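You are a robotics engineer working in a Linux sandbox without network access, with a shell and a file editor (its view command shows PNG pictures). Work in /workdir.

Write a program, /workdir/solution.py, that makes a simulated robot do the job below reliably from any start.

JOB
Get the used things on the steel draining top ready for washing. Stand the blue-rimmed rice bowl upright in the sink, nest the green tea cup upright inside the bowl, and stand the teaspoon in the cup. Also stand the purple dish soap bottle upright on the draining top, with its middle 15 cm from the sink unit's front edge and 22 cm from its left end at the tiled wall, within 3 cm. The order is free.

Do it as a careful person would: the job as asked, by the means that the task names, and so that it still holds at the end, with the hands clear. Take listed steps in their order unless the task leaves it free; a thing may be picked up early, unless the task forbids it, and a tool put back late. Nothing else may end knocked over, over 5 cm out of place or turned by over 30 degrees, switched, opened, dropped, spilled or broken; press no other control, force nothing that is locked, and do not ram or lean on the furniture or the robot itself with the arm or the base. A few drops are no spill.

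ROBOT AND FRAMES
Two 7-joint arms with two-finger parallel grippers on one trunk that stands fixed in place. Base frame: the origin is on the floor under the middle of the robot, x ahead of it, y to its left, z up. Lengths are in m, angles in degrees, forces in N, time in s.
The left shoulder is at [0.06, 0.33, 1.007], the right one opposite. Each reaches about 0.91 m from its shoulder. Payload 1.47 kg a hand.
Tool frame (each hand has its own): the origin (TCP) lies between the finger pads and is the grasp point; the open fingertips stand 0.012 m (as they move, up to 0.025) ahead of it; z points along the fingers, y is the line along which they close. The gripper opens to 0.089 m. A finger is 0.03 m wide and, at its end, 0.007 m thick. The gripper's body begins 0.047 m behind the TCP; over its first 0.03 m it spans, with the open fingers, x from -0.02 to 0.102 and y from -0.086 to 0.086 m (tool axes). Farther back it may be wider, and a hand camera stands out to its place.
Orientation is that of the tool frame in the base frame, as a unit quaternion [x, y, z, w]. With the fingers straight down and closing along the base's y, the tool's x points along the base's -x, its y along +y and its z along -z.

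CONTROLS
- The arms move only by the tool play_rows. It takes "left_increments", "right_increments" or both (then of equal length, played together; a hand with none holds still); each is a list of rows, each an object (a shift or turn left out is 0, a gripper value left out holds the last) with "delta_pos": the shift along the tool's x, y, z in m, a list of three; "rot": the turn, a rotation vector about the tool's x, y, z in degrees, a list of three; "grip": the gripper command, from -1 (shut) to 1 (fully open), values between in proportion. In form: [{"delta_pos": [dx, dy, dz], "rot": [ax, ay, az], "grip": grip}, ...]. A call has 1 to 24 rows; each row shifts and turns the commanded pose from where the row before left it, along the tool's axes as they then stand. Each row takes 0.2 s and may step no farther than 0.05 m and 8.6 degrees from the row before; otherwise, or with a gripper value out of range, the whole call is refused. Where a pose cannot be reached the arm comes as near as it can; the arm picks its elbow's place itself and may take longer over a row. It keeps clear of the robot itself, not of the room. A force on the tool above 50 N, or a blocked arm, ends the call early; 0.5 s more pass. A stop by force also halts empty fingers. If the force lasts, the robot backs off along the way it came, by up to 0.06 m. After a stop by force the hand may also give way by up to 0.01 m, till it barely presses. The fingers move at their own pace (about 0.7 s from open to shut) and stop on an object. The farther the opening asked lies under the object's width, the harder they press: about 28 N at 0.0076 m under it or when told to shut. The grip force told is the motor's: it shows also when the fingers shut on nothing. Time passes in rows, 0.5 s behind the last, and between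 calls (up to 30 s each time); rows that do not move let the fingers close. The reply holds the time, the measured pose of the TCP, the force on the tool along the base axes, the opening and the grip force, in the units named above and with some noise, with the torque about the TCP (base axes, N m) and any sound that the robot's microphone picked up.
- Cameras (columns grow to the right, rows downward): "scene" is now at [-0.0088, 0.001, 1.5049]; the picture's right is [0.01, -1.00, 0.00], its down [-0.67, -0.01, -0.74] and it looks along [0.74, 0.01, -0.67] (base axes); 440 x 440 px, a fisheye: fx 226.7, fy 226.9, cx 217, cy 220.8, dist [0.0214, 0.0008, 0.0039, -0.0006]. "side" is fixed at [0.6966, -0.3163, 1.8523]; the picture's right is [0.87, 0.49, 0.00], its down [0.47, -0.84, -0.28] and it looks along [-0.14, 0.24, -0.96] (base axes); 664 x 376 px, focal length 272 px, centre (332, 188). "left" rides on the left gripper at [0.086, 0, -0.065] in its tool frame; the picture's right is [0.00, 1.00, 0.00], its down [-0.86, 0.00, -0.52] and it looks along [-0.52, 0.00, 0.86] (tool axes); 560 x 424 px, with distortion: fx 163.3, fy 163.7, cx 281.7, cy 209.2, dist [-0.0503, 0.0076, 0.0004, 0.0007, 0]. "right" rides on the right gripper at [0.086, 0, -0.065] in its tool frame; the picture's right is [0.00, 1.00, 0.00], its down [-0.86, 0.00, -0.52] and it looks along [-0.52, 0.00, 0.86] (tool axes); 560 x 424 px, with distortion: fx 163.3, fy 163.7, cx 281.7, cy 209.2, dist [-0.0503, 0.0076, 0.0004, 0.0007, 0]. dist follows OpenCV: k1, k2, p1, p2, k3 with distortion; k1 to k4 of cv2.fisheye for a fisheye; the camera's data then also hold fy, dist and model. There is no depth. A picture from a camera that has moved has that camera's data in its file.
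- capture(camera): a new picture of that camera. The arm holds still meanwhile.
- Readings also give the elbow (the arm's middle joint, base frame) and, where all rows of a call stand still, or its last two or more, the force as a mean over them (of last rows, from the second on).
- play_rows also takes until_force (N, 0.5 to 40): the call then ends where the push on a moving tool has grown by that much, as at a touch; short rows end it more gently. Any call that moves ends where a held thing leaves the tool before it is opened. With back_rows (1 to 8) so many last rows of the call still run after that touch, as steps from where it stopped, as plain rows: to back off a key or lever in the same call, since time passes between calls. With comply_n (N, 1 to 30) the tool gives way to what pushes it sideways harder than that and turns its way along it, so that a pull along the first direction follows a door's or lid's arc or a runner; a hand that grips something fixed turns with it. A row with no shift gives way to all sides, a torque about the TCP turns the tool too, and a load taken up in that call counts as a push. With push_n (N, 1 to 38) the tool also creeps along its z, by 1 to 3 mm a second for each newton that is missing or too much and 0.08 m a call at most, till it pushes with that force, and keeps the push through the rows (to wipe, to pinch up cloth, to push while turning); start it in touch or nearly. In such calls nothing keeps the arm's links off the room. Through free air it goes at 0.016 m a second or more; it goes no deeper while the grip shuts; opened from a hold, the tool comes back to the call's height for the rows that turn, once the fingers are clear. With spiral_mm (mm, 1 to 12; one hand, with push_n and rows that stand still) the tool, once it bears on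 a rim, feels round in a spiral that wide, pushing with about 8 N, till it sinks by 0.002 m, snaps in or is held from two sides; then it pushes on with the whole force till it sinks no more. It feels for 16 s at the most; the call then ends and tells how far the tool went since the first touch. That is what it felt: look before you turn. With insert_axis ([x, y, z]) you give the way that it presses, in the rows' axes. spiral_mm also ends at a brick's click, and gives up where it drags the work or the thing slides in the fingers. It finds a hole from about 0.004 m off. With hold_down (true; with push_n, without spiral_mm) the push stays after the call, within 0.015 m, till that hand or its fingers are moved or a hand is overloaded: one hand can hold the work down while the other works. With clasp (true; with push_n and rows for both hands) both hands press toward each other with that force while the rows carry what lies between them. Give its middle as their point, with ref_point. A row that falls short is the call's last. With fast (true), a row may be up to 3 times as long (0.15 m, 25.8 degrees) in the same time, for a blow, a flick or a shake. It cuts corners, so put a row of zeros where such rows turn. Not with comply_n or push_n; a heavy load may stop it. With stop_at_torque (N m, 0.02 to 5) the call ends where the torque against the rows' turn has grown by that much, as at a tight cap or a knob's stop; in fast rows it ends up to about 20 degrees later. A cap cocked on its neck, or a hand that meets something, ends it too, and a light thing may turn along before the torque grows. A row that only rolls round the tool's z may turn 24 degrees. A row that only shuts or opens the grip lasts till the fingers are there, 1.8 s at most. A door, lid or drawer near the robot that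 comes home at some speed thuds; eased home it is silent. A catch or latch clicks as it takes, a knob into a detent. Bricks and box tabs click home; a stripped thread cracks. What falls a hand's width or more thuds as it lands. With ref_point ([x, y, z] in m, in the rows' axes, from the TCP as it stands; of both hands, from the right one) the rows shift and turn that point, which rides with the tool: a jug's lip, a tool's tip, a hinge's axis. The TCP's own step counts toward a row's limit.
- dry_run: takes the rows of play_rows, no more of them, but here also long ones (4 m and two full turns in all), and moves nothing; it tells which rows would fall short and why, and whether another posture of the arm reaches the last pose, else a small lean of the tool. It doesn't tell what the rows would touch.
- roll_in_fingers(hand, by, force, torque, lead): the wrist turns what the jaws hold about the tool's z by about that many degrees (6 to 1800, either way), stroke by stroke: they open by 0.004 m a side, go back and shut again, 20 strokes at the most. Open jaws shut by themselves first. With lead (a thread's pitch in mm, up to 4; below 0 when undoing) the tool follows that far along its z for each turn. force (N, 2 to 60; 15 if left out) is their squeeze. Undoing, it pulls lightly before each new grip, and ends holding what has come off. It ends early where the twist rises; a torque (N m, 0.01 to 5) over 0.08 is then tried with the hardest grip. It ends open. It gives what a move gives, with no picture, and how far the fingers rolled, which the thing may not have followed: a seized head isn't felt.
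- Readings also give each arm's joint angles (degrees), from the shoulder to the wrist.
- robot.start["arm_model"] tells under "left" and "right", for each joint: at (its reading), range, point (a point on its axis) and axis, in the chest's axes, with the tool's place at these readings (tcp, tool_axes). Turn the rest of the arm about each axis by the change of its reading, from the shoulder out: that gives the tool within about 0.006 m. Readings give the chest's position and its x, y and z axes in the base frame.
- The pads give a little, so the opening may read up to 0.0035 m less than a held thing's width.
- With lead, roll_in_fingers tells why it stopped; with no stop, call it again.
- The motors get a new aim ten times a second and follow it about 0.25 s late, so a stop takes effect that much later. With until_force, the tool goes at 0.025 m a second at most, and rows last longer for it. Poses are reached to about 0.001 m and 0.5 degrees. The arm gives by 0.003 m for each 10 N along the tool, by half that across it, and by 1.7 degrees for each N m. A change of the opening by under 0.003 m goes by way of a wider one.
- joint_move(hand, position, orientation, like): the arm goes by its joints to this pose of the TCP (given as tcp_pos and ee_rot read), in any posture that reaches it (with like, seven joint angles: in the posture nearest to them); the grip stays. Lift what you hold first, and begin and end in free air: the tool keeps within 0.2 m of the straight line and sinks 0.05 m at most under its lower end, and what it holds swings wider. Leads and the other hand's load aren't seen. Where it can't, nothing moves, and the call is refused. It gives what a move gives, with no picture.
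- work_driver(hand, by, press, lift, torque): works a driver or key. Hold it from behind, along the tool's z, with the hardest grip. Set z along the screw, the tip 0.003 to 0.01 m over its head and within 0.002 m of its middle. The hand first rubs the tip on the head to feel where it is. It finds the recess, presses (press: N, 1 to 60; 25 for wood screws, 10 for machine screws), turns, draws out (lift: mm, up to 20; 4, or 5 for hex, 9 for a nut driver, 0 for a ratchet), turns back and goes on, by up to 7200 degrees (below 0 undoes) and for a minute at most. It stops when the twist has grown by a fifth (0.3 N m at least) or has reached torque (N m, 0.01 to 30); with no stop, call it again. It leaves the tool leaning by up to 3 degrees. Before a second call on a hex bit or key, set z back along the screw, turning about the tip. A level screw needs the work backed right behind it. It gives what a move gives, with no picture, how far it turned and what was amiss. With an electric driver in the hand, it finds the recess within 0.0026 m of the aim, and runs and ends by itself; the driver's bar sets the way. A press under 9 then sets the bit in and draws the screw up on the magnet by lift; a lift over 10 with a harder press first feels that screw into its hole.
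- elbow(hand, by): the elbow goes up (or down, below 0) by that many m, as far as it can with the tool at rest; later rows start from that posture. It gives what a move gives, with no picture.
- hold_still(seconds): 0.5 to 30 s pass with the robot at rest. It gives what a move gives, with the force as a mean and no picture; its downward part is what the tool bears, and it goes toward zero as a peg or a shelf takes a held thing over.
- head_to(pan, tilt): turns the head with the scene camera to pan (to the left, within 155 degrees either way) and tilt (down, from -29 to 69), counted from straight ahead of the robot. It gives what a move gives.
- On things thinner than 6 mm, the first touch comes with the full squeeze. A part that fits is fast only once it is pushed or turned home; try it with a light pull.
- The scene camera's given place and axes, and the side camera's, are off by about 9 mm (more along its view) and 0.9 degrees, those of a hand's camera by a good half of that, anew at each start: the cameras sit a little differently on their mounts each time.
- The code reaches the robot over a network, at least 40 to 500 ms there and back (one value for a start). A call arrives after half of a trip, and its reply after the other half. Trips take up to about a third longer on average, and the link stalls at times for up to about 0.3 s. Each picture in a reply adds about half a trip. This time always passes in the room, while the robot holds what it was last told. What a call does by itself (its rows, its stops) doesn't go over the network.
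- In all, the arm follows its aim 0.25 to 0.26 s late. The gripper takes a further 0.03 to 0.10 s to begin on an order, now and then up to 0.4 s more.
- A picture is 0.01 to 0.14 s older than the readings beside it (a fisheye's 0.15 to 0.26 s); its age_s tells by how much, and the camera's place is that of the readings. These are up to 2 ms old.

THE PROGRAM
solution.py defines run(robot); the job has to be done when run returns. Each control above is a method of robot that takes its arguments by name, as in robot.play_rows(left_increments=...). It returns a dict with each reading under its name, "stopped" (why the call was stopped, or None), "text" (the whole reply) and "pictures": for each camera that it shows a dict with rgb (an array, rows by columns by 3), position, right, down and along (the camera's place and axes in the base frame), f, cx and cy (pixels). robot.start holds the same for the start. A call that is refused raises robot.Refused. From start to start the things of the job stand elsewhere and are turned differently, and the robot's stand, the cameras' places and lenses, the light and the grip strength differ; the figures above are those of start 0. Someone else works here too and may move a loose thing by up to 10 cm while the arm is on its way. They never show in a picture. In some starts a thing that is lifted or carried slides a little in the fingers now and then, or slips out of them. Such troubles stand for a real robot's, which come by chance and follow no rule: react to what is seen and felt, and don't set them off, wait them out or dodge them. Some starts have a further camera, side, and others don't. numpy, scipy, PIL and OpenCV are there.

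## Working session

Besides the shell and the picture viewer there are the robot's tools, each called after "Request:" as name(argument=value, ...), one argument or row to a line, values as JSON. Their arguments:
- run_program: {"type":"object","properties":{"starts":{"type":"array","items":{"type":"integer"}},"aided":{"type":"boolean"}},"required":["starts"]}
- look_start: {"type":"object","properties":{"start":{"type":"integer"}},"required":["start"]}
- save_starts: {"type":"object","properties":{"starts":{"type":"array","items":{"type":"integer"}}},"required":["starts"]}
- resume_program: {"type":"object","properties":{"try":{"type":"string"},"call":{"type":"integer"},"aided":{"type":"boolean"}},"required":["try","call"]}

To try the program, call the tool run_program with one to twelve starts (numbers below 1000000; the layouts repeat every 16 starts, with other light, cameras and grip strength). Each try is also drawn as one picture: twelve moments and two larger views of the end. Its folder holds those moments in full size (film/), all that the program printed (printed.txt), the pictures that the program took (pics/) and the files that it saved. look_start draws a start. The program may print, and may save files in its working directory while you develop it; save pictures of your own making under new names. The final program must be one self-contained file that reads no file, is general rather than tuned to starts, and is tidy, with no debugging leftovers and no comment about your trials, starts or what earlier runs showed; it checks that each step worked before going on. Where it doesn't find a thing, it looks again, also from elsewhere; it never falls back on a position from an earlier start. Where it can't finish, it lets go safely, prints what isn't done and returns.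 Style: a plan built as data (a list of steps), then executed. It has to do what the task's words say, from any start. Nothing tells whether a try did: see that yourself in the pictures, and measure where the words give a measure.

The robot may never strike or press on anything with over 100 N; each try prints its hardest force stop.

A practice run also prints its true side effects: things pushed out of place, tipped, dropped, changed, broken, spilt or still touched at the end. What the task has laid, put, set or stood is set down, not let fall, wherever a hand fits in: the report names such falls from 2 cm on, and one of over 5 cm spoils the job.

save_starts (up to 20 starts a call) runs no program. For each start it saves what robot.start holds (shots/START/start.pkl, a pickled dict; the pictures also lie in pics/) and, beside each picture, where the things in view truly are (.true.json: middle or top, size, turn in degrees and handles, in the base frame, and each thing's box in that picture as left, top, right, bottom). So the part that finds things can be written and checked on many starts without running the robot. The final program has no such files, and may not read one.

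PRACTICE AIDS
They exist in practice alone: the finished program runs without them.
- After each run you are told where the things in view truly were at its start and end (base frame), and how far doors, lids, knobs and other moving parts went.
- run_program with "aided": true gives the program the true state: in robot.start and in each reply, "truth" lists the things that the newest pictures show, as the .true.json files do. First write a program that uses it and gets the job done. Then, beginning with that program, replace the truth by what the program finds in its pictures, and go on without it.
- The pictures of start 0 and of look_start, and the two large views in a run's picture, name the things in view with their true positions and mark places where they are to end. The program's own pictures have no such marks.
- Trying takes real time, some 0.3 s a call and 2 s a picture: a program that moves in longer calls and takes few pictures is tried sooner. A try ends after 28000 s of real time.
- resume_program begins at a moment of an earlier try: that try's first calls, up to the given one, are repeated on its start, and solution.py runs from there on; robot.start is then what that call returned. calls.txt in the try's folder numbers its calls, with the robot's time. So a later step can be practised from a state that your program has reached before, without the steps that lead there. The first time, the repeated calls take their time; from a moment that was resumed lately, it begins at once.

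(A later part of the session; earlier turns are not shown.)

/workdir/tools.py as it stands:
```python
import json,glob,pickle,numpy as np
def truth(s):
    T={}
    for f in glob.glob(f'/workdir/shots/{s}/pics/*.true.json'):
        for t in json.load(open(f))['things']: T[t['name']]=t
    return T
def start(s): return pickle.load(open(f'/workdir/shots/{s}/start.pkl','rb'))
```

```bash
cd /workdir; python3 -c "
from tools import *
from scipy.spatial.transform import Rotation as R
np.set_printoptions(precision=3,suppress=True,linewidth=200)
for s in list(range(32))+[1000,1001,5002,70003]:
    T=truth(s); d=start(s)
    o=[]
    for h in ['left','right']:
        p=d['pictures'][h]; Rt=R.from_quat(d[h+'_ee_rot']).as_matrix()
        o+=[Rt.T@(p['position']-d[h+'_tcp_pos']),Rt.T@p['along'],p['f'],p['rgb'].shape[:2]]
    p=d['pictures']['scene']
    print(s,*o,p['position'],p['f'],p['rgb'].shape[:2],p.get('model'), T['sink bowl']['top'],T['used rice bowl']['centre'])
for s in range(16):
    d=start(s); print(s,d['left_joint angles'],d['left_elbow'],d['right_joint angles'],d['right_elbow'], d['pictures']['side']['position'])
"
```

```text
0 [ 0.086 -0.001 -0.064] [-0.516  0.001  0.857] 163.3 (424, 560) [ 0.086  0.    -0.066] [-0.516  0.001  0.856] 163.3 (424, 560) [-0.009  0.001  1.505] 226.7 (440, 440) fisheye [0.59, -0.146, 0.64] [0.495, 0.213, 0.831]
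1 [ 0.087  0.    -0.064] [-0.516  0.002  0.857] 163.3 (424, 560) [ 0.087 -0.    -0.066] [-0.516  0.002  0.857] 163.3 (424, 560) [-0.005  0.011  1.514] 226.7 (440, 440) fisheye [0.59, -0.146, 0.64] [0.413, 0.303, 0.831]
2 [ 0.086  0.001 -0.064] [-0.518 -0.001  0.855] 163.3 (424, 560) [ 0.086  0.001 -0.063] [-0.518 -0.     0.856] 163.3 (424, 560) [-0.034  0.015  1.476] 226.7 (440, 440) fisheye [0.64, -0.146, 0.64] [0.471, 0.423, 0.831]
3 [ 0.087 -0.001 -0.064] [-0.516 -0.     0.856] 163.3 (424, 560) [ 0.086 -0.    -0.066] [-0.516  0.     0.857] 163.3 (424, 560) [-0.043 -0.012  1.468] 226.7 (440, 440) fisheye [0.49, -0.146, 0.64] [0.3, 0.35, 0.831]
4 [ 0.086 -0.    -0.064] [-0.517  0.     0.856] 163.3 (424, 560) [ 0.086 -0.    -0.066] [-0.517 -0.     0.856] 163.3 (424, 560) [-0.04   0.011  1.47 ] 226.7 (440, 440) fisheye [0.54, -0.146, 0.64] [0.399, 0.344, 0.831]
5 [ 0.087  0.001 -0.064] [-0.516  0.     0.857] 163.3 (424, 560) [ 0.087  0.    -0.066] [-0.516  0.001  0.857] 163.3 (424, 560) [-0.024 -0.017  1.486] 226.7 (440, 440) fisheye [0.54, -0.146, 0.64] [0.413, 0.213, 0.831]
6 [ 0.087  0.001 -0.064] [-0.518 -0.002  0.856] 163.3 (424, 560) [ 0.087 -0.    -0.065] [-0.518 -0.001  0.856] 163.3 (424, 560) [-0.014  0.011  1.498] 226.7 (440, 440) fisheye [0.59, -0.146, 0.64] [0.418, 0.184, 0.831]
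7 [ 0.086  0.    -0.064] [-0.517 -0.     0.856] 163.3 (424, 560) [ 0.086  0.    -0.065] [-0.518 -0.     0.856] 163.3 (424, 560) [-0.021 -0.019  1.49 ] 226.7 (440, 440) fisheye [0.59, -0.146, 0.64] [0.421, 0.357, 0.831]
8 [ 0.086 -0.    -0.064] [-0.516 -0.     0.857] 163.3 (424, 560) [ 0.086  0.    -0.065] [-0.516 -0.     0.857] 163.3 (424, 560) [-0.04  -0.009  1.47 ] 226.7 (440, 440) fisheye [0.59, -0.146, 0.64] [0.435, 0.21, 0.831]
9 [ 0.086 -0.    -0.064] [-0.517  0.001  0.856] 163.3 (424, 560) [ 0.086 -0.    -0.065] [-0.517  0.001  0.856] 163.3 (424, 560) [-0.019  0.017  1.492] 226.7 (440, 440) fisheye [0.59, -0.146, 0.64] [0.42, 0.248, 0.831]
10 [ 0.086  0.    -0.064] [-0.518 -0.001  0.856] 163.3 (424, 560) [ 0.087  0.001 -0.066] [-0.518 -0.001  0.856] 163.3 (424, 560) [-0.044  0.016  1.468] 226.7 (440, 440) fisheye [0.59, -0.146, 0.64] [0.463, 0.373, 0.831]
11 [ 0.087 -0.    -0.064] [-0.517 -0.001  0.856] 163.3 (424, 560) [ 0.086 -0.001 -0.066] [-0.517 -0.     0.856] 163.3 (424, 560) [-0.046  0.022  1.468] 226.7 (440, 440) fisheye [0.59, -0.146, 0.64] [0.414, 0.397, 0.831]
12 [ 0.087  0.001 -0.064] [-0.517 -0.003  0.856] 163.3 (424, 560) [ 0.086 -0.    -0.065] [-0.517 -0.002  0.856] 163.3 (424, 560) [-0.002 -0.008  1.523] 226.7 (440, 440) fisheye [0.54, -0.146, 0.64] [0.342, 0.398, 0.831]
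13 [ 0.086  0.    -0.064] [-0.516  0.001  0.857] 163.3 (424, 560) [ 0.087  0.    -0.066] [-0.516  0.001  0.856] 163.3 (424, 560) [-0.004  0.017  1.519] 226.7 (440, 440) fisheye [0.54, -0.146, 0.64] [0.414, 0.29, 0.831]
14 [ 0.087  0.    -0.064] [-0.517  0.     0.856] 163.3 (424, 560) [ 0.086 -0.    -0.065] [-0.517  0.     0.856] 163.3 (424, 560) [-0.035 -0.007  1.474] 226.7 (440, 440) fisheye [0.59, -0.146, 0.64] [0.397, 0.329, 0.831]
15 [ 0.086  0.001 -0.064] [-0.515 -0.001  0.857] 163.3 (424, 560) [ 0.087  0.001 -0.065] [-0.515 -0.001  0.857] 163.3 (424, 560) [-0.022  0.001  1.486] 226.7 (440, 440) fisheye [0.54, -0.146, 0.64] [0.375, 0.379, 0.831]
16 [ 0.086 -0.001 -0.064] [-0.516  0.     0.856] 163.3 (424, 560) [ 0.086  0.    -0.066] [-0.516  0.     0.856] 163.3 (424, 560) [-0.035  0.008  1.473] 226.7 (440, 440) fisheye [0.59, -0.146, 0.64] [0.495, 0.213, 0.831]
17 [ 0.086  0.    -0.064] [-0.517  0.001  0.856] 163.3 (424, 560) [ 0.087  0.    -0.066] [-0.517  0.     0.856] 163.3 (424, 560) [-0.016 -0.025  1.499] 226.7 (440, 440) fisheye [0.59, -0.146, 0.64] [0.413, 0.303, 0.831]
18 [ 0.086  0.    -0.064] [-0.518  0.     0.856] 163.3 (424, 560) [ 0.086  0.    -0.066] [-0.517  0.001  0.856] 163.3 (424, 560) [-0.018 -0.021  1.495] 226.7 (440, 440) fisheye [0.64, -0.146, 0.64] [0.471, 0.423, 0.831]
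19 [ 0.087 -0.    -0.064] [-0.518  0.002  0.856] 163.3 (424, 560) [ 0.086 -0.    -0.066] [-0.518  0.002  0.855] 163.3 (424, 560) [-0.04  -0.013  1.47 ] 226.7 (440, 440) fisheye [0.49, -0.146, 0.64] [0.3, 0.35, 0.831]
20 [ 0.086 -0.001 -0.064] [-0.516 -0.001  0.856] 163.3 (424, 560) [ 0.086  0.    -0.065] [-0.516 -0.002  0.856] 163.3 (424, 560) [-0.033 -0.005  1.475] 226.7 (440, 440) fisheye [0.54, -0.146, 0.64] [0.399, 0.344, 0.831]
21 [ 0.086  0.001 -0.064] [-0.517 -0.003  0.856] 163.3 (424, 560) [ 0.087 -0.    -0.065] [-0.517 -0.003  0.856] 163.3 (424, 560) [-0.023 -0.015  1.486] 226.7 (440, 440) fisheye [0.54, -0.146, 0.64] [0.413, 0.213, 0.831]
22 [ 0.086  0.    -0.064] [-0.517 -0.     0.856] 163.3 (424, 560) [ 0.086  0.    -0.066] [-0.516 -0.     0.856] 163.3 (424, 560) [-0.022  0.004  1.486] 226.7 (440, 440) fisheye [0.59, -0.146, 0.64] [0.418, 0.184, 0.831]
23 [ 0.087  0.    -0.064] [-0.517  0.001  0.856] 163.3 (424, 560) [ 0.086 -0.001 -0.066] [-0.517  0.001  0.856] 163.3 (424, 560) [-0.025  0.009  1.484] 226.7 (440, 440) fisheye [0.59, -0.146, 0.64] [0.421, 0.357, 0.831]
24 [ 0.087 -0.    -0.064] [-0.518 -0.     0.856] 163.3 (424, 560) [ 0.086 -0.001 -0.066] [-0.517  0.     0.856] 163.3 (424, 560) [-0.015  0.004  1.494] 226.7 (440, 440) fisheye [0.59, -0.146, 0.64] [0.435, 0.21, 0.831]
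25 [ 0.089 -0.    -0.062] [-0.516 -0.001  0.856] 163.3 (424, 560) [ 0.086 -0.    -0.065] [-0.516 -0.001  0.856] 163.3 (424, 560) [-0.009 -0.003  1.504] 226.7 (440, 440) fisheye [0.59, -0.146, 0.64] [0.42, 0.248, 0.831]
26 [ 0.087  0.    -0.064] [-0.517 -0.     0.856] 163.3 (424, 560) [ 0.086 -0.    -0.066] [-0.517  0.001  0.856] 163.3 (424, 560) [-0.002  0.006  1.522] 226.7 (440, 440) fisheye [0.59, -0.146, 0.64] [0.463, 0.373, 0.831]
27 [ 0.087  0.001 -0.064] [-0.517 -0.     0.856] 163.3 (424, 560) [ 0.086 -0.    -0.066] [-0.516 -0.     0.856] 163.3 (424, 560) [-0.016  0.015  1.495] 226.7 (440, 440) fisheye [0.59, -0.146, 0.64] [0.414, 0.397, 0.831]
28 [ 0.086 -0.    -0.064] [-0.52   0.     0.854] 163.3 (424, 560) [ 0.086  0.001 -0.066] [-0.519  0.     0.855] 163.3 (424, 560) [-0.017  0.039  1.505] 226.7 (440, 440) fisheye [0.54, -0.146, 0.64] [0.342, 0.398, 0.831]
29 [ 0.086  0.    -0.064] [-0.518 -0.001  0.855] 163.3 (424, 560) [ 0.087  0.    -0.065] [-0.518 -0.001  0.855] 163.3 (424, 560) [-0.035 -0.001  1.474] 226.7 (440, 440) fisheye [0.54, -0.146, 0.64] [0.414, 0.29, 0.831]
30 [ 0.086  0.001 -0.064] [-0.517 -0.     0.856] 163.3 (424, 560) [ 0.087  0.    -0.066] [-0.517 -0.     0.856] 163.3 (424, 560) [-0.039 -0.021  1.473] 226.7 (440, 440) fisheye [0.59, -0.146, 0.64] [0.397, 0.329, 0.831]
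31 [ 0.086  0.    -0.064] [-0.517  0.001  0.856] 163.3 (424, 560) [ 0.086 -0.001 -0.066] [-0.517  0.001  0.856] 163.3 (424, 560) [-0.036 -0.011  1.473] 226.7 (440, 440) fisheye [0.54, -0.146, 0.64] [0.375, 0.379, 0.831]
1000 [ 0.086 -0.001 -0.064] [-0.515  0.     0.857] 163.3 (424, 560) [ 0.086 -0.    -0.066] [-0.515  0.     0.857] 163.3 (424, 560) [-0.009  0.005  1.505] 226.7 (440, 440) fisheye [0.59, -0.146, 0.64] [0.435, 0.21, 0.831]
1001 [ 0.086 -0.    -0.064] [-0.517 -0.     0.856] 163.3 (424, 560) [ 0.086  0.    -0.066] [-0.517 -0.     0.856] 163.3 (424, 560) [-0.002 -0.001  1.521] 226.7 (440, 440) fisheye [0.59, -0.146, 0.64] [0.42, 0.248, 0.831]
5002 [ 0.086 -0.001 -0.064] [-0.516 -0.001  0.856] 163.3 (424, 560) [ 0.086  0.    -0.066] [-0.516 -0.     0.856] 163.3 (424, 560) [-0.039 -0.006  1.47 ] 226.7 (440, 440) fisheye [0.59, -0.146, 0.64] [0.463, 0.373, 0.831]
70003 [ 0.086  0.001 -0.064] [-0.516  0.     0.857] 163.3 (424, 560) [ 0.087  0.    -0.066] [-0.516  0.     0.857] 163.3 (424, 560) [-0.042 -0.001  1.468] 226.7 (440, 440) fisheye [0.49, -0.146, 0.64] [0.3, 0.35, 0.831]
0 [14.0, -34.4, 3.3, 109.8, 1.9, 104.6, -162.7] [-0.0608, 0.3573, 1.2773] [37.8, -11.8, 0.8, 109.3, 0.2, 82.5, -141.4] [0.0529, -0.3342, 1.3053] [ 0.697 -0.316  1.852]
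1 [18.9, -23.6, -7.7, 111.5, -3.1, 91.9, -168.3] [-0.0044, 0.3591, 1.2964] [36.8, -13.6, 9.7, 96.7, 2.3, 96.7, -133.6] [0.0417, -0.3348, 1.3052] [ 0.719 -0.217  1.878]
2 [13.6, -27.7, -0.5, 122.8, -0.2, 84.9, -166.9] [-0.0287, 0.3514, 1.29] [43.1, -12.6, -5.6, 97.1, -1.2, 95.4, -142.5] [0.0548, -0.3424, 1.3048] [0.718 0.041 1.937]
3 [-55.7, -45.3, 27.9, 128.8, 19.4, 92.8, 145.7] [-0.0219, 0.171, 1.2469] [37.4, -0.3, 6.9, 86.3, 0.0, 94.0, -135.7] [0.0955, -0.2954, 1.2995] [ 0.666 -0.028  1.857]
4 [-53.7, -36.9, 31.5, 113.0, 18.6, 99.2, 155.5] [-0.0027, 0.2032, 1.2685] [40.8, 1.5, 4.0, 81.4, -0.1, 97.1, -135.2] [0.1033, -0.2883, 1.299] [0.681 0.217 1.833]
5 [11.8, -27.7, 0.5, 120.7, 0.2, 87.1, -167.8] [-0.0244, 0.3462, 1.2909] [47.2, -15.1, -8.9, 111.7, -2.3, 83.2, -141.1] [0.0505, -0.3562, 1.3018] [ 0.592 -0.201  1.881]
6 [17.9, -30.6, 5.6, 118.7, 2.9, 91.7, -157.2] [-0.0426, 0.3556, 1.2876] [34.6, -6.3, 3.9, 86.1, 0.4, 100.2, -141.4] [0.0757, -0.315, 1.3021] [ 0.687 -0.18   1.911]
7 [-53.5, -36.3, 25.5, 115.9, 14.9, 97.4, 149.5] [-0.0017, 0.2109, 1.2712] [49.4, -5.8, 4.1, 95.3, 0.4, 90.5, -126.4] [0.0708, -0.3122, 1.3059] [-0.446  0.476  1.754]
8 [12.0, -31.8, 7.6, 113.4, 4.0, 98.2, -161.0] [-0.0471, 0.3431, 1.2843] [42.4, -12.6, -4.7, 99.4, -1.0, 93.2, -142.2] [0.0558, -0.3422, 1.3036] [0.646 0.004 1.921]
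9 [12.1, -32.6, 7.2, 114.9, 3.9, 97.5, -161.2] [-0.0542, 0.347, 1.2819] [41.8, -12.2, -3.1, 106.6, -0.7, 85.6, -141.2] [0.0548, -0.34, 1.3031] [ 0.294 -0.327  2.234]
10 [-54.2, -44.9, 21.7, 110.0, 16.3, 111.9, 147.8] [-0.0242, 0.1795, 1.2501] [26.9, 4.5, 9.7, 87.1, -0.8, 88.4, -143.4] [0.1238, -0.2887, 1.2962] [ 0.763 -0.309  2.222]
11 [-50.2, -44.6, 33.1, 119.2, 22.8, 99.5, 158.6] [-0.03, 0.1773, 1.2481] [26.4, 7.0, 11.9, 82.5, -1.4, 90.6, -141.7] [0.1338, -0.2822, 1.2943] [ 0.726 -0.271  1.87 ]
12 [-42.0, -41.1, 26.2, 116.4, 17.3, 101.1, 161.8] [-0.0417, 0.2075, 1.257] [39.3, 1.5, 5.1, 80.1, -0.1, 98.5, -135.6] [0.101, -0.2892, 1.2983] [ 0.702 -0.112  1.876]
13 [-54.2, -39.5, 36.7, 106.5, 23.3, 105.7, 162.4] [-0.0015, 0.1866, 1.2579] [30.5, -5.6, 11.4, 101.1, 1.0, 84.3, -138.3] [0.0741, -0.3102, 1.3049] [0.598 0.031 1.927]
14 [-51.2, -44.9, 32.5, 118.3, 22.7, 100.9, 157.5] [-0.0274, 0.1748, 1.244] [43.1, -13.2, 4.4, 95.3, 1.0, 97.8, -132.5] [0.0494, -0.34, 1.3049] [0.346 0.366 1.861]
15 [-51.9, -34.2, 37.2, 106.4, 20.3, 101.2, 164.3] [0.0049, 0.2083, 1.2744] [37.4, 0.7, 7.0, 82.7, -0.1, 96.7, -135.7] [0.1011, -0.2892, 1.2993] [-0.054  0.325  1.736]
```

```bash
cd /workdir; cat >> tools.py <<'E'
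import cv2
from scipy.spatial.transform import Rotation as Rot
np.set_printoptions(precision=4,suppress=True,linewidth=200)
def camR(p):
    R=np.array([p['right'],p['down'],p['along']],float).T
    U,_,V=np.linalg.svd(R); return U@V
def project(p,P):
    Q=(np.asarray(P,float)-np.array(p['position']))@camR(p)
    x,y,z=Q[...,0],Q[...,1],Q[...,2]
    d=p.get('dist'); fy=p.get('fy',p['f'])
    if p.get('model')=='fisheye':
        r=np.hypot(x,y)+1e-12; t=np.arctan2(r,z); td=t*(1+d[0]*t**2+d[1]*t**4+d[2]*t**6+d[3]*t**8)
        u,v=x/r*td,y/r*td
    else:
        z=np.maximum(z,1e-4); u,v=x/z,y/z
        if d is not None:
            r2=u*u+v*v; k=1+d[0]*r2+d[1]*r2**2+d[4]*r2**3
            u,v=u*k+2*d[2]*u*v+d[3]*(r2+2*u*u), v*k+d[2]*(r2+2*v*v)+2*d[3]*u*v
    return np.stack([p['f']*u+p['cx'],fy*v+p['cy']],-1)
def rectify(p,x0,x1,y0,y1,z,res):
    xs=np.arange(x1,x0,-res); ys=np.arange(y1,y0,-res)
    X,Y=np.meshgrid(xs,ys,indexing='ij')
    uv=project(p,np.stack([X,Y,np.full_like(X,z)],-1)).astype(np.float32)
    return cv2.remap(p['rgb'],uv[...,0],uv[...,1],cv2.INTER_CUBIC)
def grid(im,x1,y1,res,step=0.1):
    im=im.copy(); H,W=im.shape[:2]
    for x in np.arange(np.floor(x1/step)*step,x1-H*res,-step):
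        r=int(round((x1-x)/res)); im[r,::4]=(255,255,0); cv2.putText(im,f'{x:.2f}',(0,r-2),0,0.4,(255,255,0),1)
    for y in np.arange(np.floor(y1/step)*step,y1-W*res,-step):
        c=int(round((y1-y)/res)); im[::4,c]=(255,255,0); cv2.putText(im,f'{y:.2f}',(c+2,12),0,0.4,(255,255,0),1)
    return im
def save(n,im): cv2.imwrite(f'/workdir/pics/{n}.png',im[:,:,::-1] if im.ndim==3 else im)
E
python3 -c "
from tools import *
d=start(0)
ims=[grid(rectify(d['pictures'][c],0.28,0.95,-0.58,0.56,0.8,0.0012),0.95,0.56,0.0012) for c in ['left','right','scene','side']]
save('rect',np.vstack([np.hstack(ims[:2]),np.hstack(ims[2:])]))
"
```

```text
(no output)
```

View /workdir/pics/rect.png

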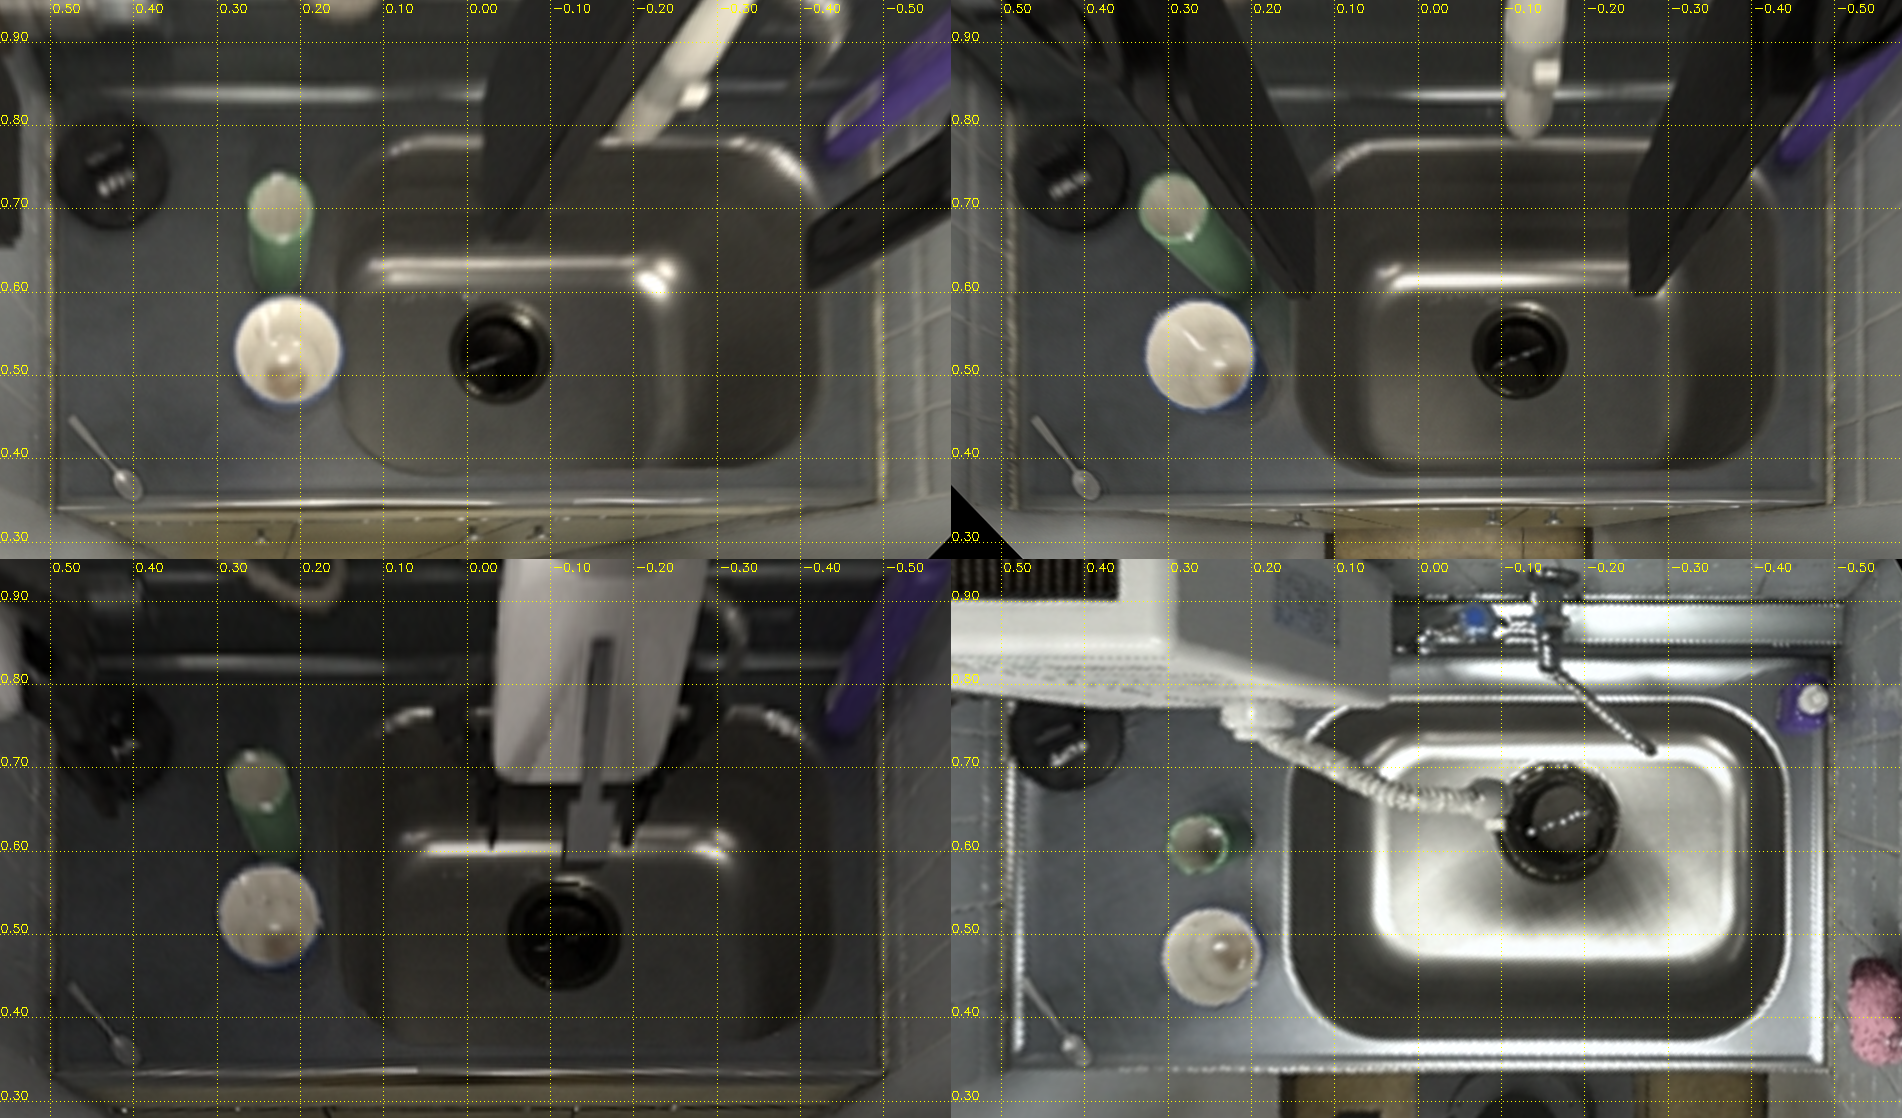

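```bash
cd /workdir; mkdir -p exp; cat > exp/base.py <<'E'
import numpy as np, pickle, time
from scipy.spatial.transform import Rotation as Rot, Slerp
np.set_printoptions(precision=4,suppress=True,linewidth=200)
DOWN=Rot.from_quat([0,1,0,0])
def ori(yaw=0,pitch=0,roll=0):
    """yaw about z; pitch: fingers lean forward (away from camera side); roll about the horizontal"""
    return Rot.from_euler('ZYX',[yaw,-pitch,roll],degrees=True)*DOWN
class X:
    def __init__(s,robot):
        s.r=robot; s.st=robot.start; s.log=[('start',robot.start)]
    def rec(s,tag,r):
        s.log.append((tag,r))
        if 'left_tcp_pos' in r: s.st={**s.st,**r}
        return r
    def pose(s,h): return np.array(s.st[h+'_tcp_pos']),Rot.from_quat(s.st[h+'_ee_rot'])
    def rows(s,h,p,R,step=0.04,ang=7,grip=None):
        p0,R0=s.pose(h); p=np.array(p,float); rv=(R0.inv()*R).as_rotvec()
        n=max(1,int(np.ceil(max(np.linalg.norm(p-p0)/step,np.degrees(np.linalg.norm(rv))/ang))))
        out=[]
        for i in range(n):
            Ri=R0*Rot.from_rotvec(rv*i/n)
            row={'delta_pos':Ri.inv().apply((p-p0)/n).tolist(),'rot':np.degrees(rv/n).tolist()}
            if grip is not None: row['grip']=grip
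            out.append(row)
        return out
    def go(s,h,p,R,step=0.04,ang=7,grip=None,**k):
        rows=s.rows(h,p,R,step,ang,grip)
        for i in range(0,len(rows),24):
            r=s.rec('go',s.r.play_rows(**{h+'_increments':rows[i:i+24]},**k))
            if r['stopped']: print('STOP',r['stopped']); break
        q,Q=s.pose(h)
        print(h,'t',r['t'],'to',np.array(p),'err',(q-p)*1000,round(np.degrees((Q.inv()*R).magnitude()),2),'q',r[h+'_joint angles'],'el',r[h+'_elbow'],'F',r[h+'_contact_force'],'op',r[h+'_opening'],list(r.get('pictures',{})))
        return r
    def grip(s,h,g):
        r=s.rec('grip',s.r.play_rows(**{h+'_increments':[{'grip':g}]}))
        print(h,'grip',g,'t',r['t'],r[h+'_opening'],r[h+'_grasp_force'],r[h+'_contact_force'],r['stopped'])
        return r
    def cap(s,c): return s.rec('cap',s.r.capture(camera=c))
    def save(s): pickle.dump(s.log,open('log.pkl','wb'))
E
cat > exp/e1.py <<'E'
def run(robot):
    x=X(robot)
    try:
        print([a for a in dir(robot) if not a.startswith('_')])
        r=x.go('right',[0.35,-0.3,1.1],ori(0)); print(r['text'])
        r=x.cap('right'); print(r['text'], list(r))
        r=robot.dry_run(left_increments=x.rows('left',[0.5,0.25,1.0],ori(0),1,90)); print(r)
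        r=robot.dry_run(left_increments=x.rows('left',[0.9,0.25,1.0],ori(0),1,90)); print(r)
        for p,R in [([0.45,0.3,1.05],ori(0)),([0.5,0.25,0.95],ori(0)),([0.5,0.33,0.92],ori(30)),([0.5,0.25,0.95],ori(-60)),([0.5,0.25,0.95],ori(60)),([0.55,0.25,1.0],ori(0,20)),([0.55,0.1,1.0],ori(0,30)),([0.5,0.0,0.95],ori(0)),([0.52,0.0,0.8],ori(0)),([0.5,0.0,1.0],ori(0)),([0.45,0.3,1.05],ori(0))]:
            x.go('left',p,R); x.cap('left')
        for g in [0.5,0,-0.5,-1,1]:
            x.grip('left',g); x.cap('left')
        for p,R in [([0.5,-0.25,1.0],ori(0,20)),([0.58,-0.33,1.0],ori(-20,45)),([0.62,-0.36,0.95],ori(-25,60)),([0.45,-0.25,1.0],ori(0,45)),([0.45,-0.1,1.05],ori(30,45)),([0.35,-0.3,1.1],ori(0))]:
            x.go('right',p,R); x.cap('right')
        x.cap('scene'); x.cap('side')
    finally: x.save()
E
cat exp/base.py exp/e1.py > solution.py
```

```text
(no output)
```

Request:
run_program(
  starts=[0],
  aided=true,
)

```text
start 0: the program ran to its end; ended at 49 s after 50 calls; force stops 0; side effects: none; picture: runs/003_start0/film.png
truly, at the start (base frame, m): used rice bowl middle [0.495, 0.213, 0.831], turned -95.0 degrees; sink bowl top [0.59, -0.146, 0.64], turned -90.0 degrees; tea cup middle [0.625, 0.22, 0.839], turned -101.0 degrees; teaspoon middle [0.408, 0.428, 0.802], turned -140.0 degrees; dish soap bottle middle [0.781, -0.453, 0.894], turned -5.0 degrees; draining top top [0.55, 0.32, 0.8], turned -90.0 degrees; heater outlet lever middle [0.652, -0.124, 0.94], turned to 0.0 degrees (shut 0.0, open 70.0); heater outlet hose middle [0.711, -0.021, 0.988], turned to 0.0 degrees (shut 0.0, open 40.0); heater ignition button middle [0.738, 0.05, 1.093], slid to -0.0 (shut 0.0, open 0.005); heater temperature dial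 middle [0.753, 0.05, 1.093], turned to 100.0 degrees (shut 0.0, open 200.0); net sponge middle [0.515, -0.472, 1.163], turned -85.0 degrees; heater capacity slider middle [0.782, 0.083, 1.018], slid to 0.032 (shut 0.0, open 0.032)
truly, at the end (base frame, m): used rice bowl middle [0.495, 0.213, 0.831], turned -95.0 degrees; sink bowl top [0.59, -0.146, 0.64], turned -90.0 degrees; tea cup middle [0.625, 0.22, 0.839], turned -101.0 degrees; teaspoon middle [0.408, 0.428, 0.802], turned -140.0 degrees; dish soap bottle middle [0.781, -0.453, 0.894], turned -5.0 degrees; draining top top [0.55, 0.32, 0.8], turned -90.0 degrees; heater outlet lever middle [0.652, -0.124, 0.94], turned to 0.0 degrees (shut 0.0, open 70.0); net sponge middle [0.515, -0.472, 1.163], turned -85.0 degrees; heater ignition button middle [0.738, 0.05, 1.093], slid to -0.0 (shut 0.0, open 0.005); heater temperature dial middle [0.753, 0.05, 1.093], turned to 100.0 degrees (shut 0.0, open 200.0); heater outlet hose middle [0.711, -0.021, 0.988], turned to 0.0 degrees (shut 0.0, open 40.0); cold tap spout middle [0.771, -0.234, 0.922], turned to 0.0 degrees (shut 0.0, open 100.0); spare gas cock middle [0.8, 0.333, 0.897], turned to 0.0 degrees (shut 0.0, open 90.0); cold tap handle middle [0.845, -0.185, 1.042], turned to 0.0 degrees (shut 0.0, open 150.0); heater gas cock middle [0.8, 0.42, 1.007], turned to 90.0 degrees (shut 0.0, open 90.0); heater water valve middle [0.845, -0.131, 1.049], turned to 180.0 degrees (shut 0.0, open 180.0)
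truly, parts that move: heater outlet lever turns from 0 (shut) to 70 (open) degrees: 0 at the start, 0 to 0 on the way, 0 at the end; heater outlet hose turns from 0 (shut) to 40 (open) degrees: 0 at the start, 0 to 0 on the way, 0 at the end; heater ignition button slides from 0 (shut) to 5 (open) mm: -0 at the start, -0 to -0 on the way, -0 at the end; heater temperature dial turns from 0 (shut) to 200 (open) degrees: 100 at the start, 100 to 100 on the way, 100 at the end; heater capacity slider slides from 0 (shut) to 32 (open) mm: 32 at the start, 32 to 32 on the way, 32 at the end; cold tap spout turns from 0 (shut) to 100 (open) degrees: 0 at the start, 0 to 0 on the way, 0 at the end; heater gas cock turns from 0 (shut) to 90 (open) degrees: 90 at the start, 90 to 90 on the way, 90 at the end; spare gas cock turns from 0 (shut) to 90 (open) degrees: 0 at the start, 0 to 0 on the way, 0 at the end
5 0.  1. ] err [ 0.2  0.2 -0.2] 0.53 q [70.3, 18.1, -39.5, 93.0, 12.1, 73.2, -151.8] el [0.1358, 0.2203, 1.2734] F [0.2, -0.4, -0.2] op 0.089 []
STOP stopped in row 7 (left hand): the arm was blocked (forearm on something outside); the commanded pose is now the measured one
left t 29.4 to [0.45 0.3  1.05] err [  18.7 -112.   -18.4] 0.34 q [70.7, -13.3, -46.8, 115.6, -9.9, 74.0, -152.7] el [0.0837, 0.3732, 1.3016] F [-0.5, 0.6, 0.1] op 0.089 []
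left grip 0.5 t 30.6 0.0669 0.1 [-0.1, 0.1, -0.8] stopped in row 1 (left hand): the arm was blocked (forearm on something outside); the commanded pose is now the measured one
left grip 0 t 31.9 0.0447 0.0 [0.1, 0.9, 0.9] None
left grip -0.5 t 33.1 0.0222 0.0 [1.5, -0.1, 0.4] None
left grip -1 t 34.4 0.0004 23.1 [-0.2, -0.4, 0.5] None
left grip 1 t 35.5 0.0873 0.0 [0.7, 0.7, 0.2] stopped in row 1 (left hand): the arm was blocked (forearm on something outside); the commanded pose is now the measured one
STOP stopped in row 2 (right hand): the arm was blocked; the commanded pose is now the measured one
right t 37.7 to [ 0.5  -0.25  1.  ] err [-115.9   57.8   81.2] 17.83 q [26.1, -26.1, -1.8, 123.6, -1.9, 80.5, -155.5] el [-0.014, -0.3668, 1.2923] F [0.4, 0.4, 0.7] op 0.0889 []
right t 40.1 to [ 0.58 -0.33  1.  ] err [0.3 0.3 0.1] 0.27 q [-3.6, -10.9, 3.4, 138.6, -56.1, 16.3, -110.3] el [0.0569, -0.3268, 1.3043] F [0.2, 0.6, 0.0] op 0.0889 []
right t 41.8 to [ 0.62 -0.36  0.95] err [-0.3 -0.7  0. ] 0.33 q [-9.6, 2.2, 9.2, 131.5, -117.2, 23.9, -47.9] el [0.1251, -0.3298, 1.2986] F [-0.3, -0.4, -0.7] op 0.0889 []
STOP stopped in row 6 (right hand): the arm was blocked (forearm on something outside); the commanded pose is now the measured one
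right t 44.9 to [ 0.45 -0.25  1.  ] err [ 7.  -6.5 -2.4] 1.27 q [11.8, -37.9, -4.6, 163.4, -45.7, 12.2, -130.9] el [-0.0771, -0.3635, 1.2711] F [-0.2, -0.3, -0.5] op 0.0889 []
STOP stopped in row 3 (right hand): the arm was blocked (forearm on something outside); the commanded pose is now the measured one
right t 46.2 to [ 0.45 -0.1   1.05] err [   6.2 -136.6  -45.3] 26.8 q [16.1, -38.0, -6.2, 162.7, -44.4, 12.6, -134.0] el [-0.0722, -0.3755, 1.2717] F [0.4, 0.3, 0.6] op 0.0889 []
STOP stopped in row 2 (right hand): the arm was blocked (forearm on something outside); the commanded pose is now the measured one
right t 48.1 to [ 0.35 -0.3   1.1 ] err [106.5  60.5 -96.3] 45.81 q [12.8, -38.0, -2.6, 163.3, -37.5, 11.7, -139.5] el [-0.0753, -0.3607, 1.2696] F [-0.5, 0.2, -0.3] op 0.0889 []
```

```bash
cd /workdir; ls runs/003_start0 runs/003_start0/film; head -c 7000 runs/003_start0/printed.txt; head -5 runs/003_start0/calls.txt
```

```text
runs/003_start0:
calls.txt
film
film.png
log.pkl
pics
printed.txt
solution.py

runs/003_start0/film:
00_0s.png
01_7s.png
02_12s.png
03_17s.png
04_23s.png
05_29s.png
06_29s.png
07_35s.png
08_40s.png
09_46s.png
10_48s.png
11_49s.png
['Refused', 'start']
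STOP stopped in row 5 (right hand): the arm was blocked (forearm on something outside); the commanded pose is now the measured one
right t 1.5 to [ 0.35 -0.3   1.1 ] err [ 16.9 115.7  -6. ] 0.2 q [33.6, -26.7, -6.2, 121.4, -2.8, 85.4, -151.9] el [-0.0062, -0.3819, 1.2921] F [0.8, -0.5, 0.5] op 0.0889 []
t: 1.5
left_tcp_pos: [0.3105, 0.2397, 1.1924]
left_ee_rot: [0.0, 1.0, 0.0, 0.0]
left_contact_force: [-0.5, 0.5, -0.1]
left_wrist_torque: [0.01, 0.05, 0.02]
left_opening: 0.089
left_grasp_force: 0.1
left_joint angles: [14.0, -34.4, 3.3, 109.8, 1.9, 104.6, -162.7]
left_elbow: [-0.0608, 0.3573, 1.2773]
right_tcp_pos: [0.3669, -0.1843, 1.094]
right_ee_rot: [-0.001, 1.0, -0.001, -0.001]
right_contact_force: [0.8, -0.5, 0.5]
right_wrist_torque: [0.02, 0.01, 0.02]
right_opening: 0.0889
right_grasp_force: 0.1
right_joint angles: [33.6, -26.7, -6.2, 121.4, -2.8, 85.4, -151.9]
right_elbow: [-0.0062, -0.3819, 1.2921]
right joints allow a turn about the tool's z of: [360.0, -30.0]
the right forearm leant on something, up to 39 N
chest position: [0.0001, 0.0005, 1.0071]
chest axes: [[1.0, 0.0, -0.0002], [0.0, 1.0, -0.0004], [0.0002, 0.0004, 1.0]]
head pan, tilt: [0.6, 41.9]
stops so far: 1
stopped in row 5 (right hand): the arm was blocked (forearm on something outside); the commanded pose is now the measured one
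taken ['stopped', 'text', 'taken', 'truth', 'pictures']
{'stopped': None, 'text': 'every row is in reach', 'every row is in reach': '', 'truth': [{'name': 'used rice bowl', 'centre': [0.495, 0.213, 0.831], 'size': [0.116, 0.11, 0.061], 'yaw': -95.0, 'tilt': 0, 'foot_top_z': [0.8, 0.861]}, {'name': 'sink bowl', 'top': [0.59, -0.146, 0.64], 'size': [0.48, 0.3], 'yaw': -90.0}, {'name': 'tea cup', 'centre': [0.625, 0.22, 0.839], 'size': [0.066, 0.063, 0.078], 'yaw': -101.0, 'tilt': 0, 'foot_top_z': [0.8, 0.878]}, {'name': 'teaspoon', 'centre': [0.408, 0.428, 0.802], 'size': [0.129, 0.024, 0.007], 'yaw': -140.0, 'tilt': 3, 'foot_top_z': [0.796, 0.808]}, {'name': 'dish soap bottle', 'centre': [0.781, -0.453, 0.894], 'size': [0.058, 0.04, 0.189], 'yaw': -5.0, 'tilt': 0, 'foot_top_z': [0.8, 0.989]}, {'name': 'draining top', 'top': [0.55, 0.32, 0.8], 'size': [0.28, 0.32], 'yaw': -90.0}, {'name': 'heater outlet lever', 'centre': [0.652, -0.124, 0.94], 'handles': [[0.65, -0.124, 0.94]], 'moves': 'turns', 'axis': [0.0, 0.0, -1.0], 'pivot': [0.678, -0.115, 0.94], 'now': 0.0, 'shut_open': [0.0, 70.0]}, {'name': 'net sponge', 'centre': [0.515, -0.472, 1.163], 'size': [0.047, 0.069, 0.146], 'yaw': -85.0, 'tilt': 1, 'foot_top_z': [1.09, 1.237]}, {'name': 'heater outlet hose', 'centre': [0.711, -0.021, 0.988], 'handles': [[0.678, -0.112, 0.945]], 'moves': 'turns', 'axis': [0.0, 0.0, -1.0], 'pivot': [0.815, 0.095, 0.975], 'now': 0.0, 'shut_open': [0.0, 40.0]}, {'name': 'heater ignition button', 'centre': [0.738, 0.05, 1.093], 'handles': [[0.732, 0.05, 1.093]], 'moves': 'slides', 'axis': [1.0, 0.0, 0.0], 'now': -0.0, 'shut_open': [0.0, 0.005]}, {'name': 'cold tap spout', 'centre': [0.771, -0.234, 0.922], 'handles': [[0.766, -0.24, 0.925]], 'moves': 'turns', 'axis': [0.0, 0.0, -1.0], 'pivot':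 [0.813, -0.184, 0.95], 'now': 0.0, 'shut_open': [0.0, 100.0]}], 'pictures': {}}
{'stopped': None, 'text': 'left hand would fall short: row 1 (row 1: the arm is stretched; short by 0.204 m and 0.0 degrees; no clear posture reaches the last pose from here)', 'left hand would fall short': 'row 1 (row 1: the arm is stretched; short by 0.204 m and 0.0 degrees; no clear posture reaches the last pose from here)', 'truth': [{'name': 'used rice bowl', 'centre': [0.495, 0.213, 0.831], 'size': [0.116, 0.11, 0.061], 'yaw': -95.0, 'tilt': 0, 'foot_top_z': [0.8, 0.861]}, {'name': 'sink bowl', 'top': [0.59, -0.146, 0.64], 'size': [0.48, 0.3], 'yaw': -90.0}, {'name': 'tea cup', 'centre': [0.625, 0.22, 0.839], 'size': [0.066, 0.063, 0.078], 'yaw': -101.0, 'tilt': 0, 'foot_top_z': [0.8, 0.878]}, {'name': 'teaspoon', 'centre': [0.408, 0.428, 0.802], 'size': [0.129, 0.024, 0.007], 'yaw': -140.0, 'tilt': 3, 'foot_top_z': [0.796, 0.808]}, {'name': 'dish soap bottle', 'centre': [0.781, -0.453, 0.894], 'size': [0.058, 0.04, 0.189], 'yaw': -5.0, 'tilt': 0, 'foot_top_z': [0.8, 0.989]}, {'name': 'draining top', 'top': [0.55, 0.32, 0.8], 'size': [0.28, 0.32], 'yaw': -90.0}, {'name': 'heater outlet lever', 'centre': [0.652, -0.124, 0.94], 'handles': [[0.65, -0.124, 0.94]], 'moves': 'turns', 'axis': [0.0, 0.0, -1.0], 'pivot': [0.678, -0.115, 0.94], 'now': 0.0, 'shut_open': [0.0, 70.0]}, {'name': 'net sponge', 'centre': [0.515, -0.472, 1.163], 'size': [0.047, 0.069, 0.146], 'yaw': -85.0, 'tilt': 1, 'foot_top_z': [1.09, 1.237]}, {'name': 'heater outlet hose', 'centre': [0.711, -0.021, 0.988], 'handles': [[0.678, -0.112, 0.945]], 'moves': 'turns', 'axis': [0.0, 0.0, -1.0], 'pivot': [0.815, 0.095, 0.975], 'now': 0.0, 'shut_open': [0.0, 40.0]}, {'name': 'heater ignition button', 'centre': [0.738, 0.05, 1.093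], 'handles': [[0.732, 0.05, 1.093]], 'moves': 'slides', 'axis': [1.0, 0.0, 0.0], 'now': -0.0, 'shut_open': [0.0, 0.005]}, {'name': 'cold tap spout', 'centre': [0.771, -0.234, 0.922], 'handles': [[0.766, -0.24, 0.925]], 'moves': 'turns', 'axis': [0.0, 0.0, -1.0], 'pivot': [0.813, -0.184, 0.95], 'now': 0.0, 'shut_open': [0.0, 100.0]}], 'pictures': {}}
left t 4.7 to [0.45 0.3  1.05] err [-0.4 -1.7  1.3] 0.0 q [12.3, -17.3, -6.5, 120.6, -2.0, 76.6, -173.5] el [0.0245, 0.342, 1.3002] F [0.4, 0.0, -0.6] op 0.089 []
left t 7.2 to [0.5  0.25 0.95] err [ 0.6  1.8 -0.9] 0.0 q [14.5, -3.1, -4.4, 123.4, -0.3, 59.7, -169.7] el [0.0966, 0.3262, 1.3035] F [0.9, 0.4, -0.3] op 0.089 []
left t 9.8 to [0.5  0.33 0.92] err [ 0.4 -2.2 -0.3] 0.26 q [9.0, -2.3, -8.7, 127.6, -0.2, 54.8, -149.5] el [0.1008, 0.3313, 1.3035] F [-0.1, 0.5, 0.9] op 0.089 []
STOP stopped in row 7 (left hand): the arm was blocked (forearm on something outside); the commanded pose is now the measured one
left t 12.3 to [0.5  0.25 0.95] err [ -0.2  47.4 -16.7] 52.89 q [73.2, -8.7, -66.7, 126.4, -10.0, 57.2, -175.0] el [0.0966, 0.3678, 1.3002] F [0.2, 0.5, 0.6] op 0.089 []
left t 15.2 to [0.5  0.25 0.95] err [ 0.4 -0.2  0.5] 0.43 q [66.0, -5.4, -54.2, 123.2, -5.2, 60.0, -105.1] el [0.098, 0.3456, 1.3042] F [-0.2, 0.4, 0.7] op 0.089 []
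STOP stopped in row 7 (right hand): the arm was blocked (forearm on something outside); the commanded pose is now the measured one
left t 17.3 to [0.55 0.25 1.  ] err [-24.2  -0.4 -26. ] 31.98 q [69.7, -10.6, -55.4, 124.5, -17.3, 53.9, -125.9] el [0.0903, 0.3677, 1.3004] F [-1.1, 0.3, -0.4] op 0.089 []
left t 20.1 to [0.55 0.1  1.  ] err [-1.1  0.5  0.1] 0.25 q [74.0, -5.2, -44.6, 125.2, -30.8, 35.5, -129.5] el [0.0967, 0.3298, 1.3016] F [0.1, 0.3, -1.0] op 0.089 []
left t 22.7 to [0.5  0.   0.95] err [-0.4  0.5  0.4] 0.38 q [71.6, 20.2, -40.2, 98.9, 13.9, 66.2, -152.5] el [0.1353, 0.2092, 1.2698] F [0.2, -0.1, -0.4] op 0.089 []
left t 25.2 to [0.52 0.   0.8 ] err [ 1.1 -0.1 -0.4] 0.23 q [64.5, 35.3, -33.0, 103.6, 24.7, 48.3, -160.3] 1 1.5 s play_rows
2 1.7 s capture
3 1.9 s dry_run
4 2.1 s dry_run
5 4.7 s play_rows
```

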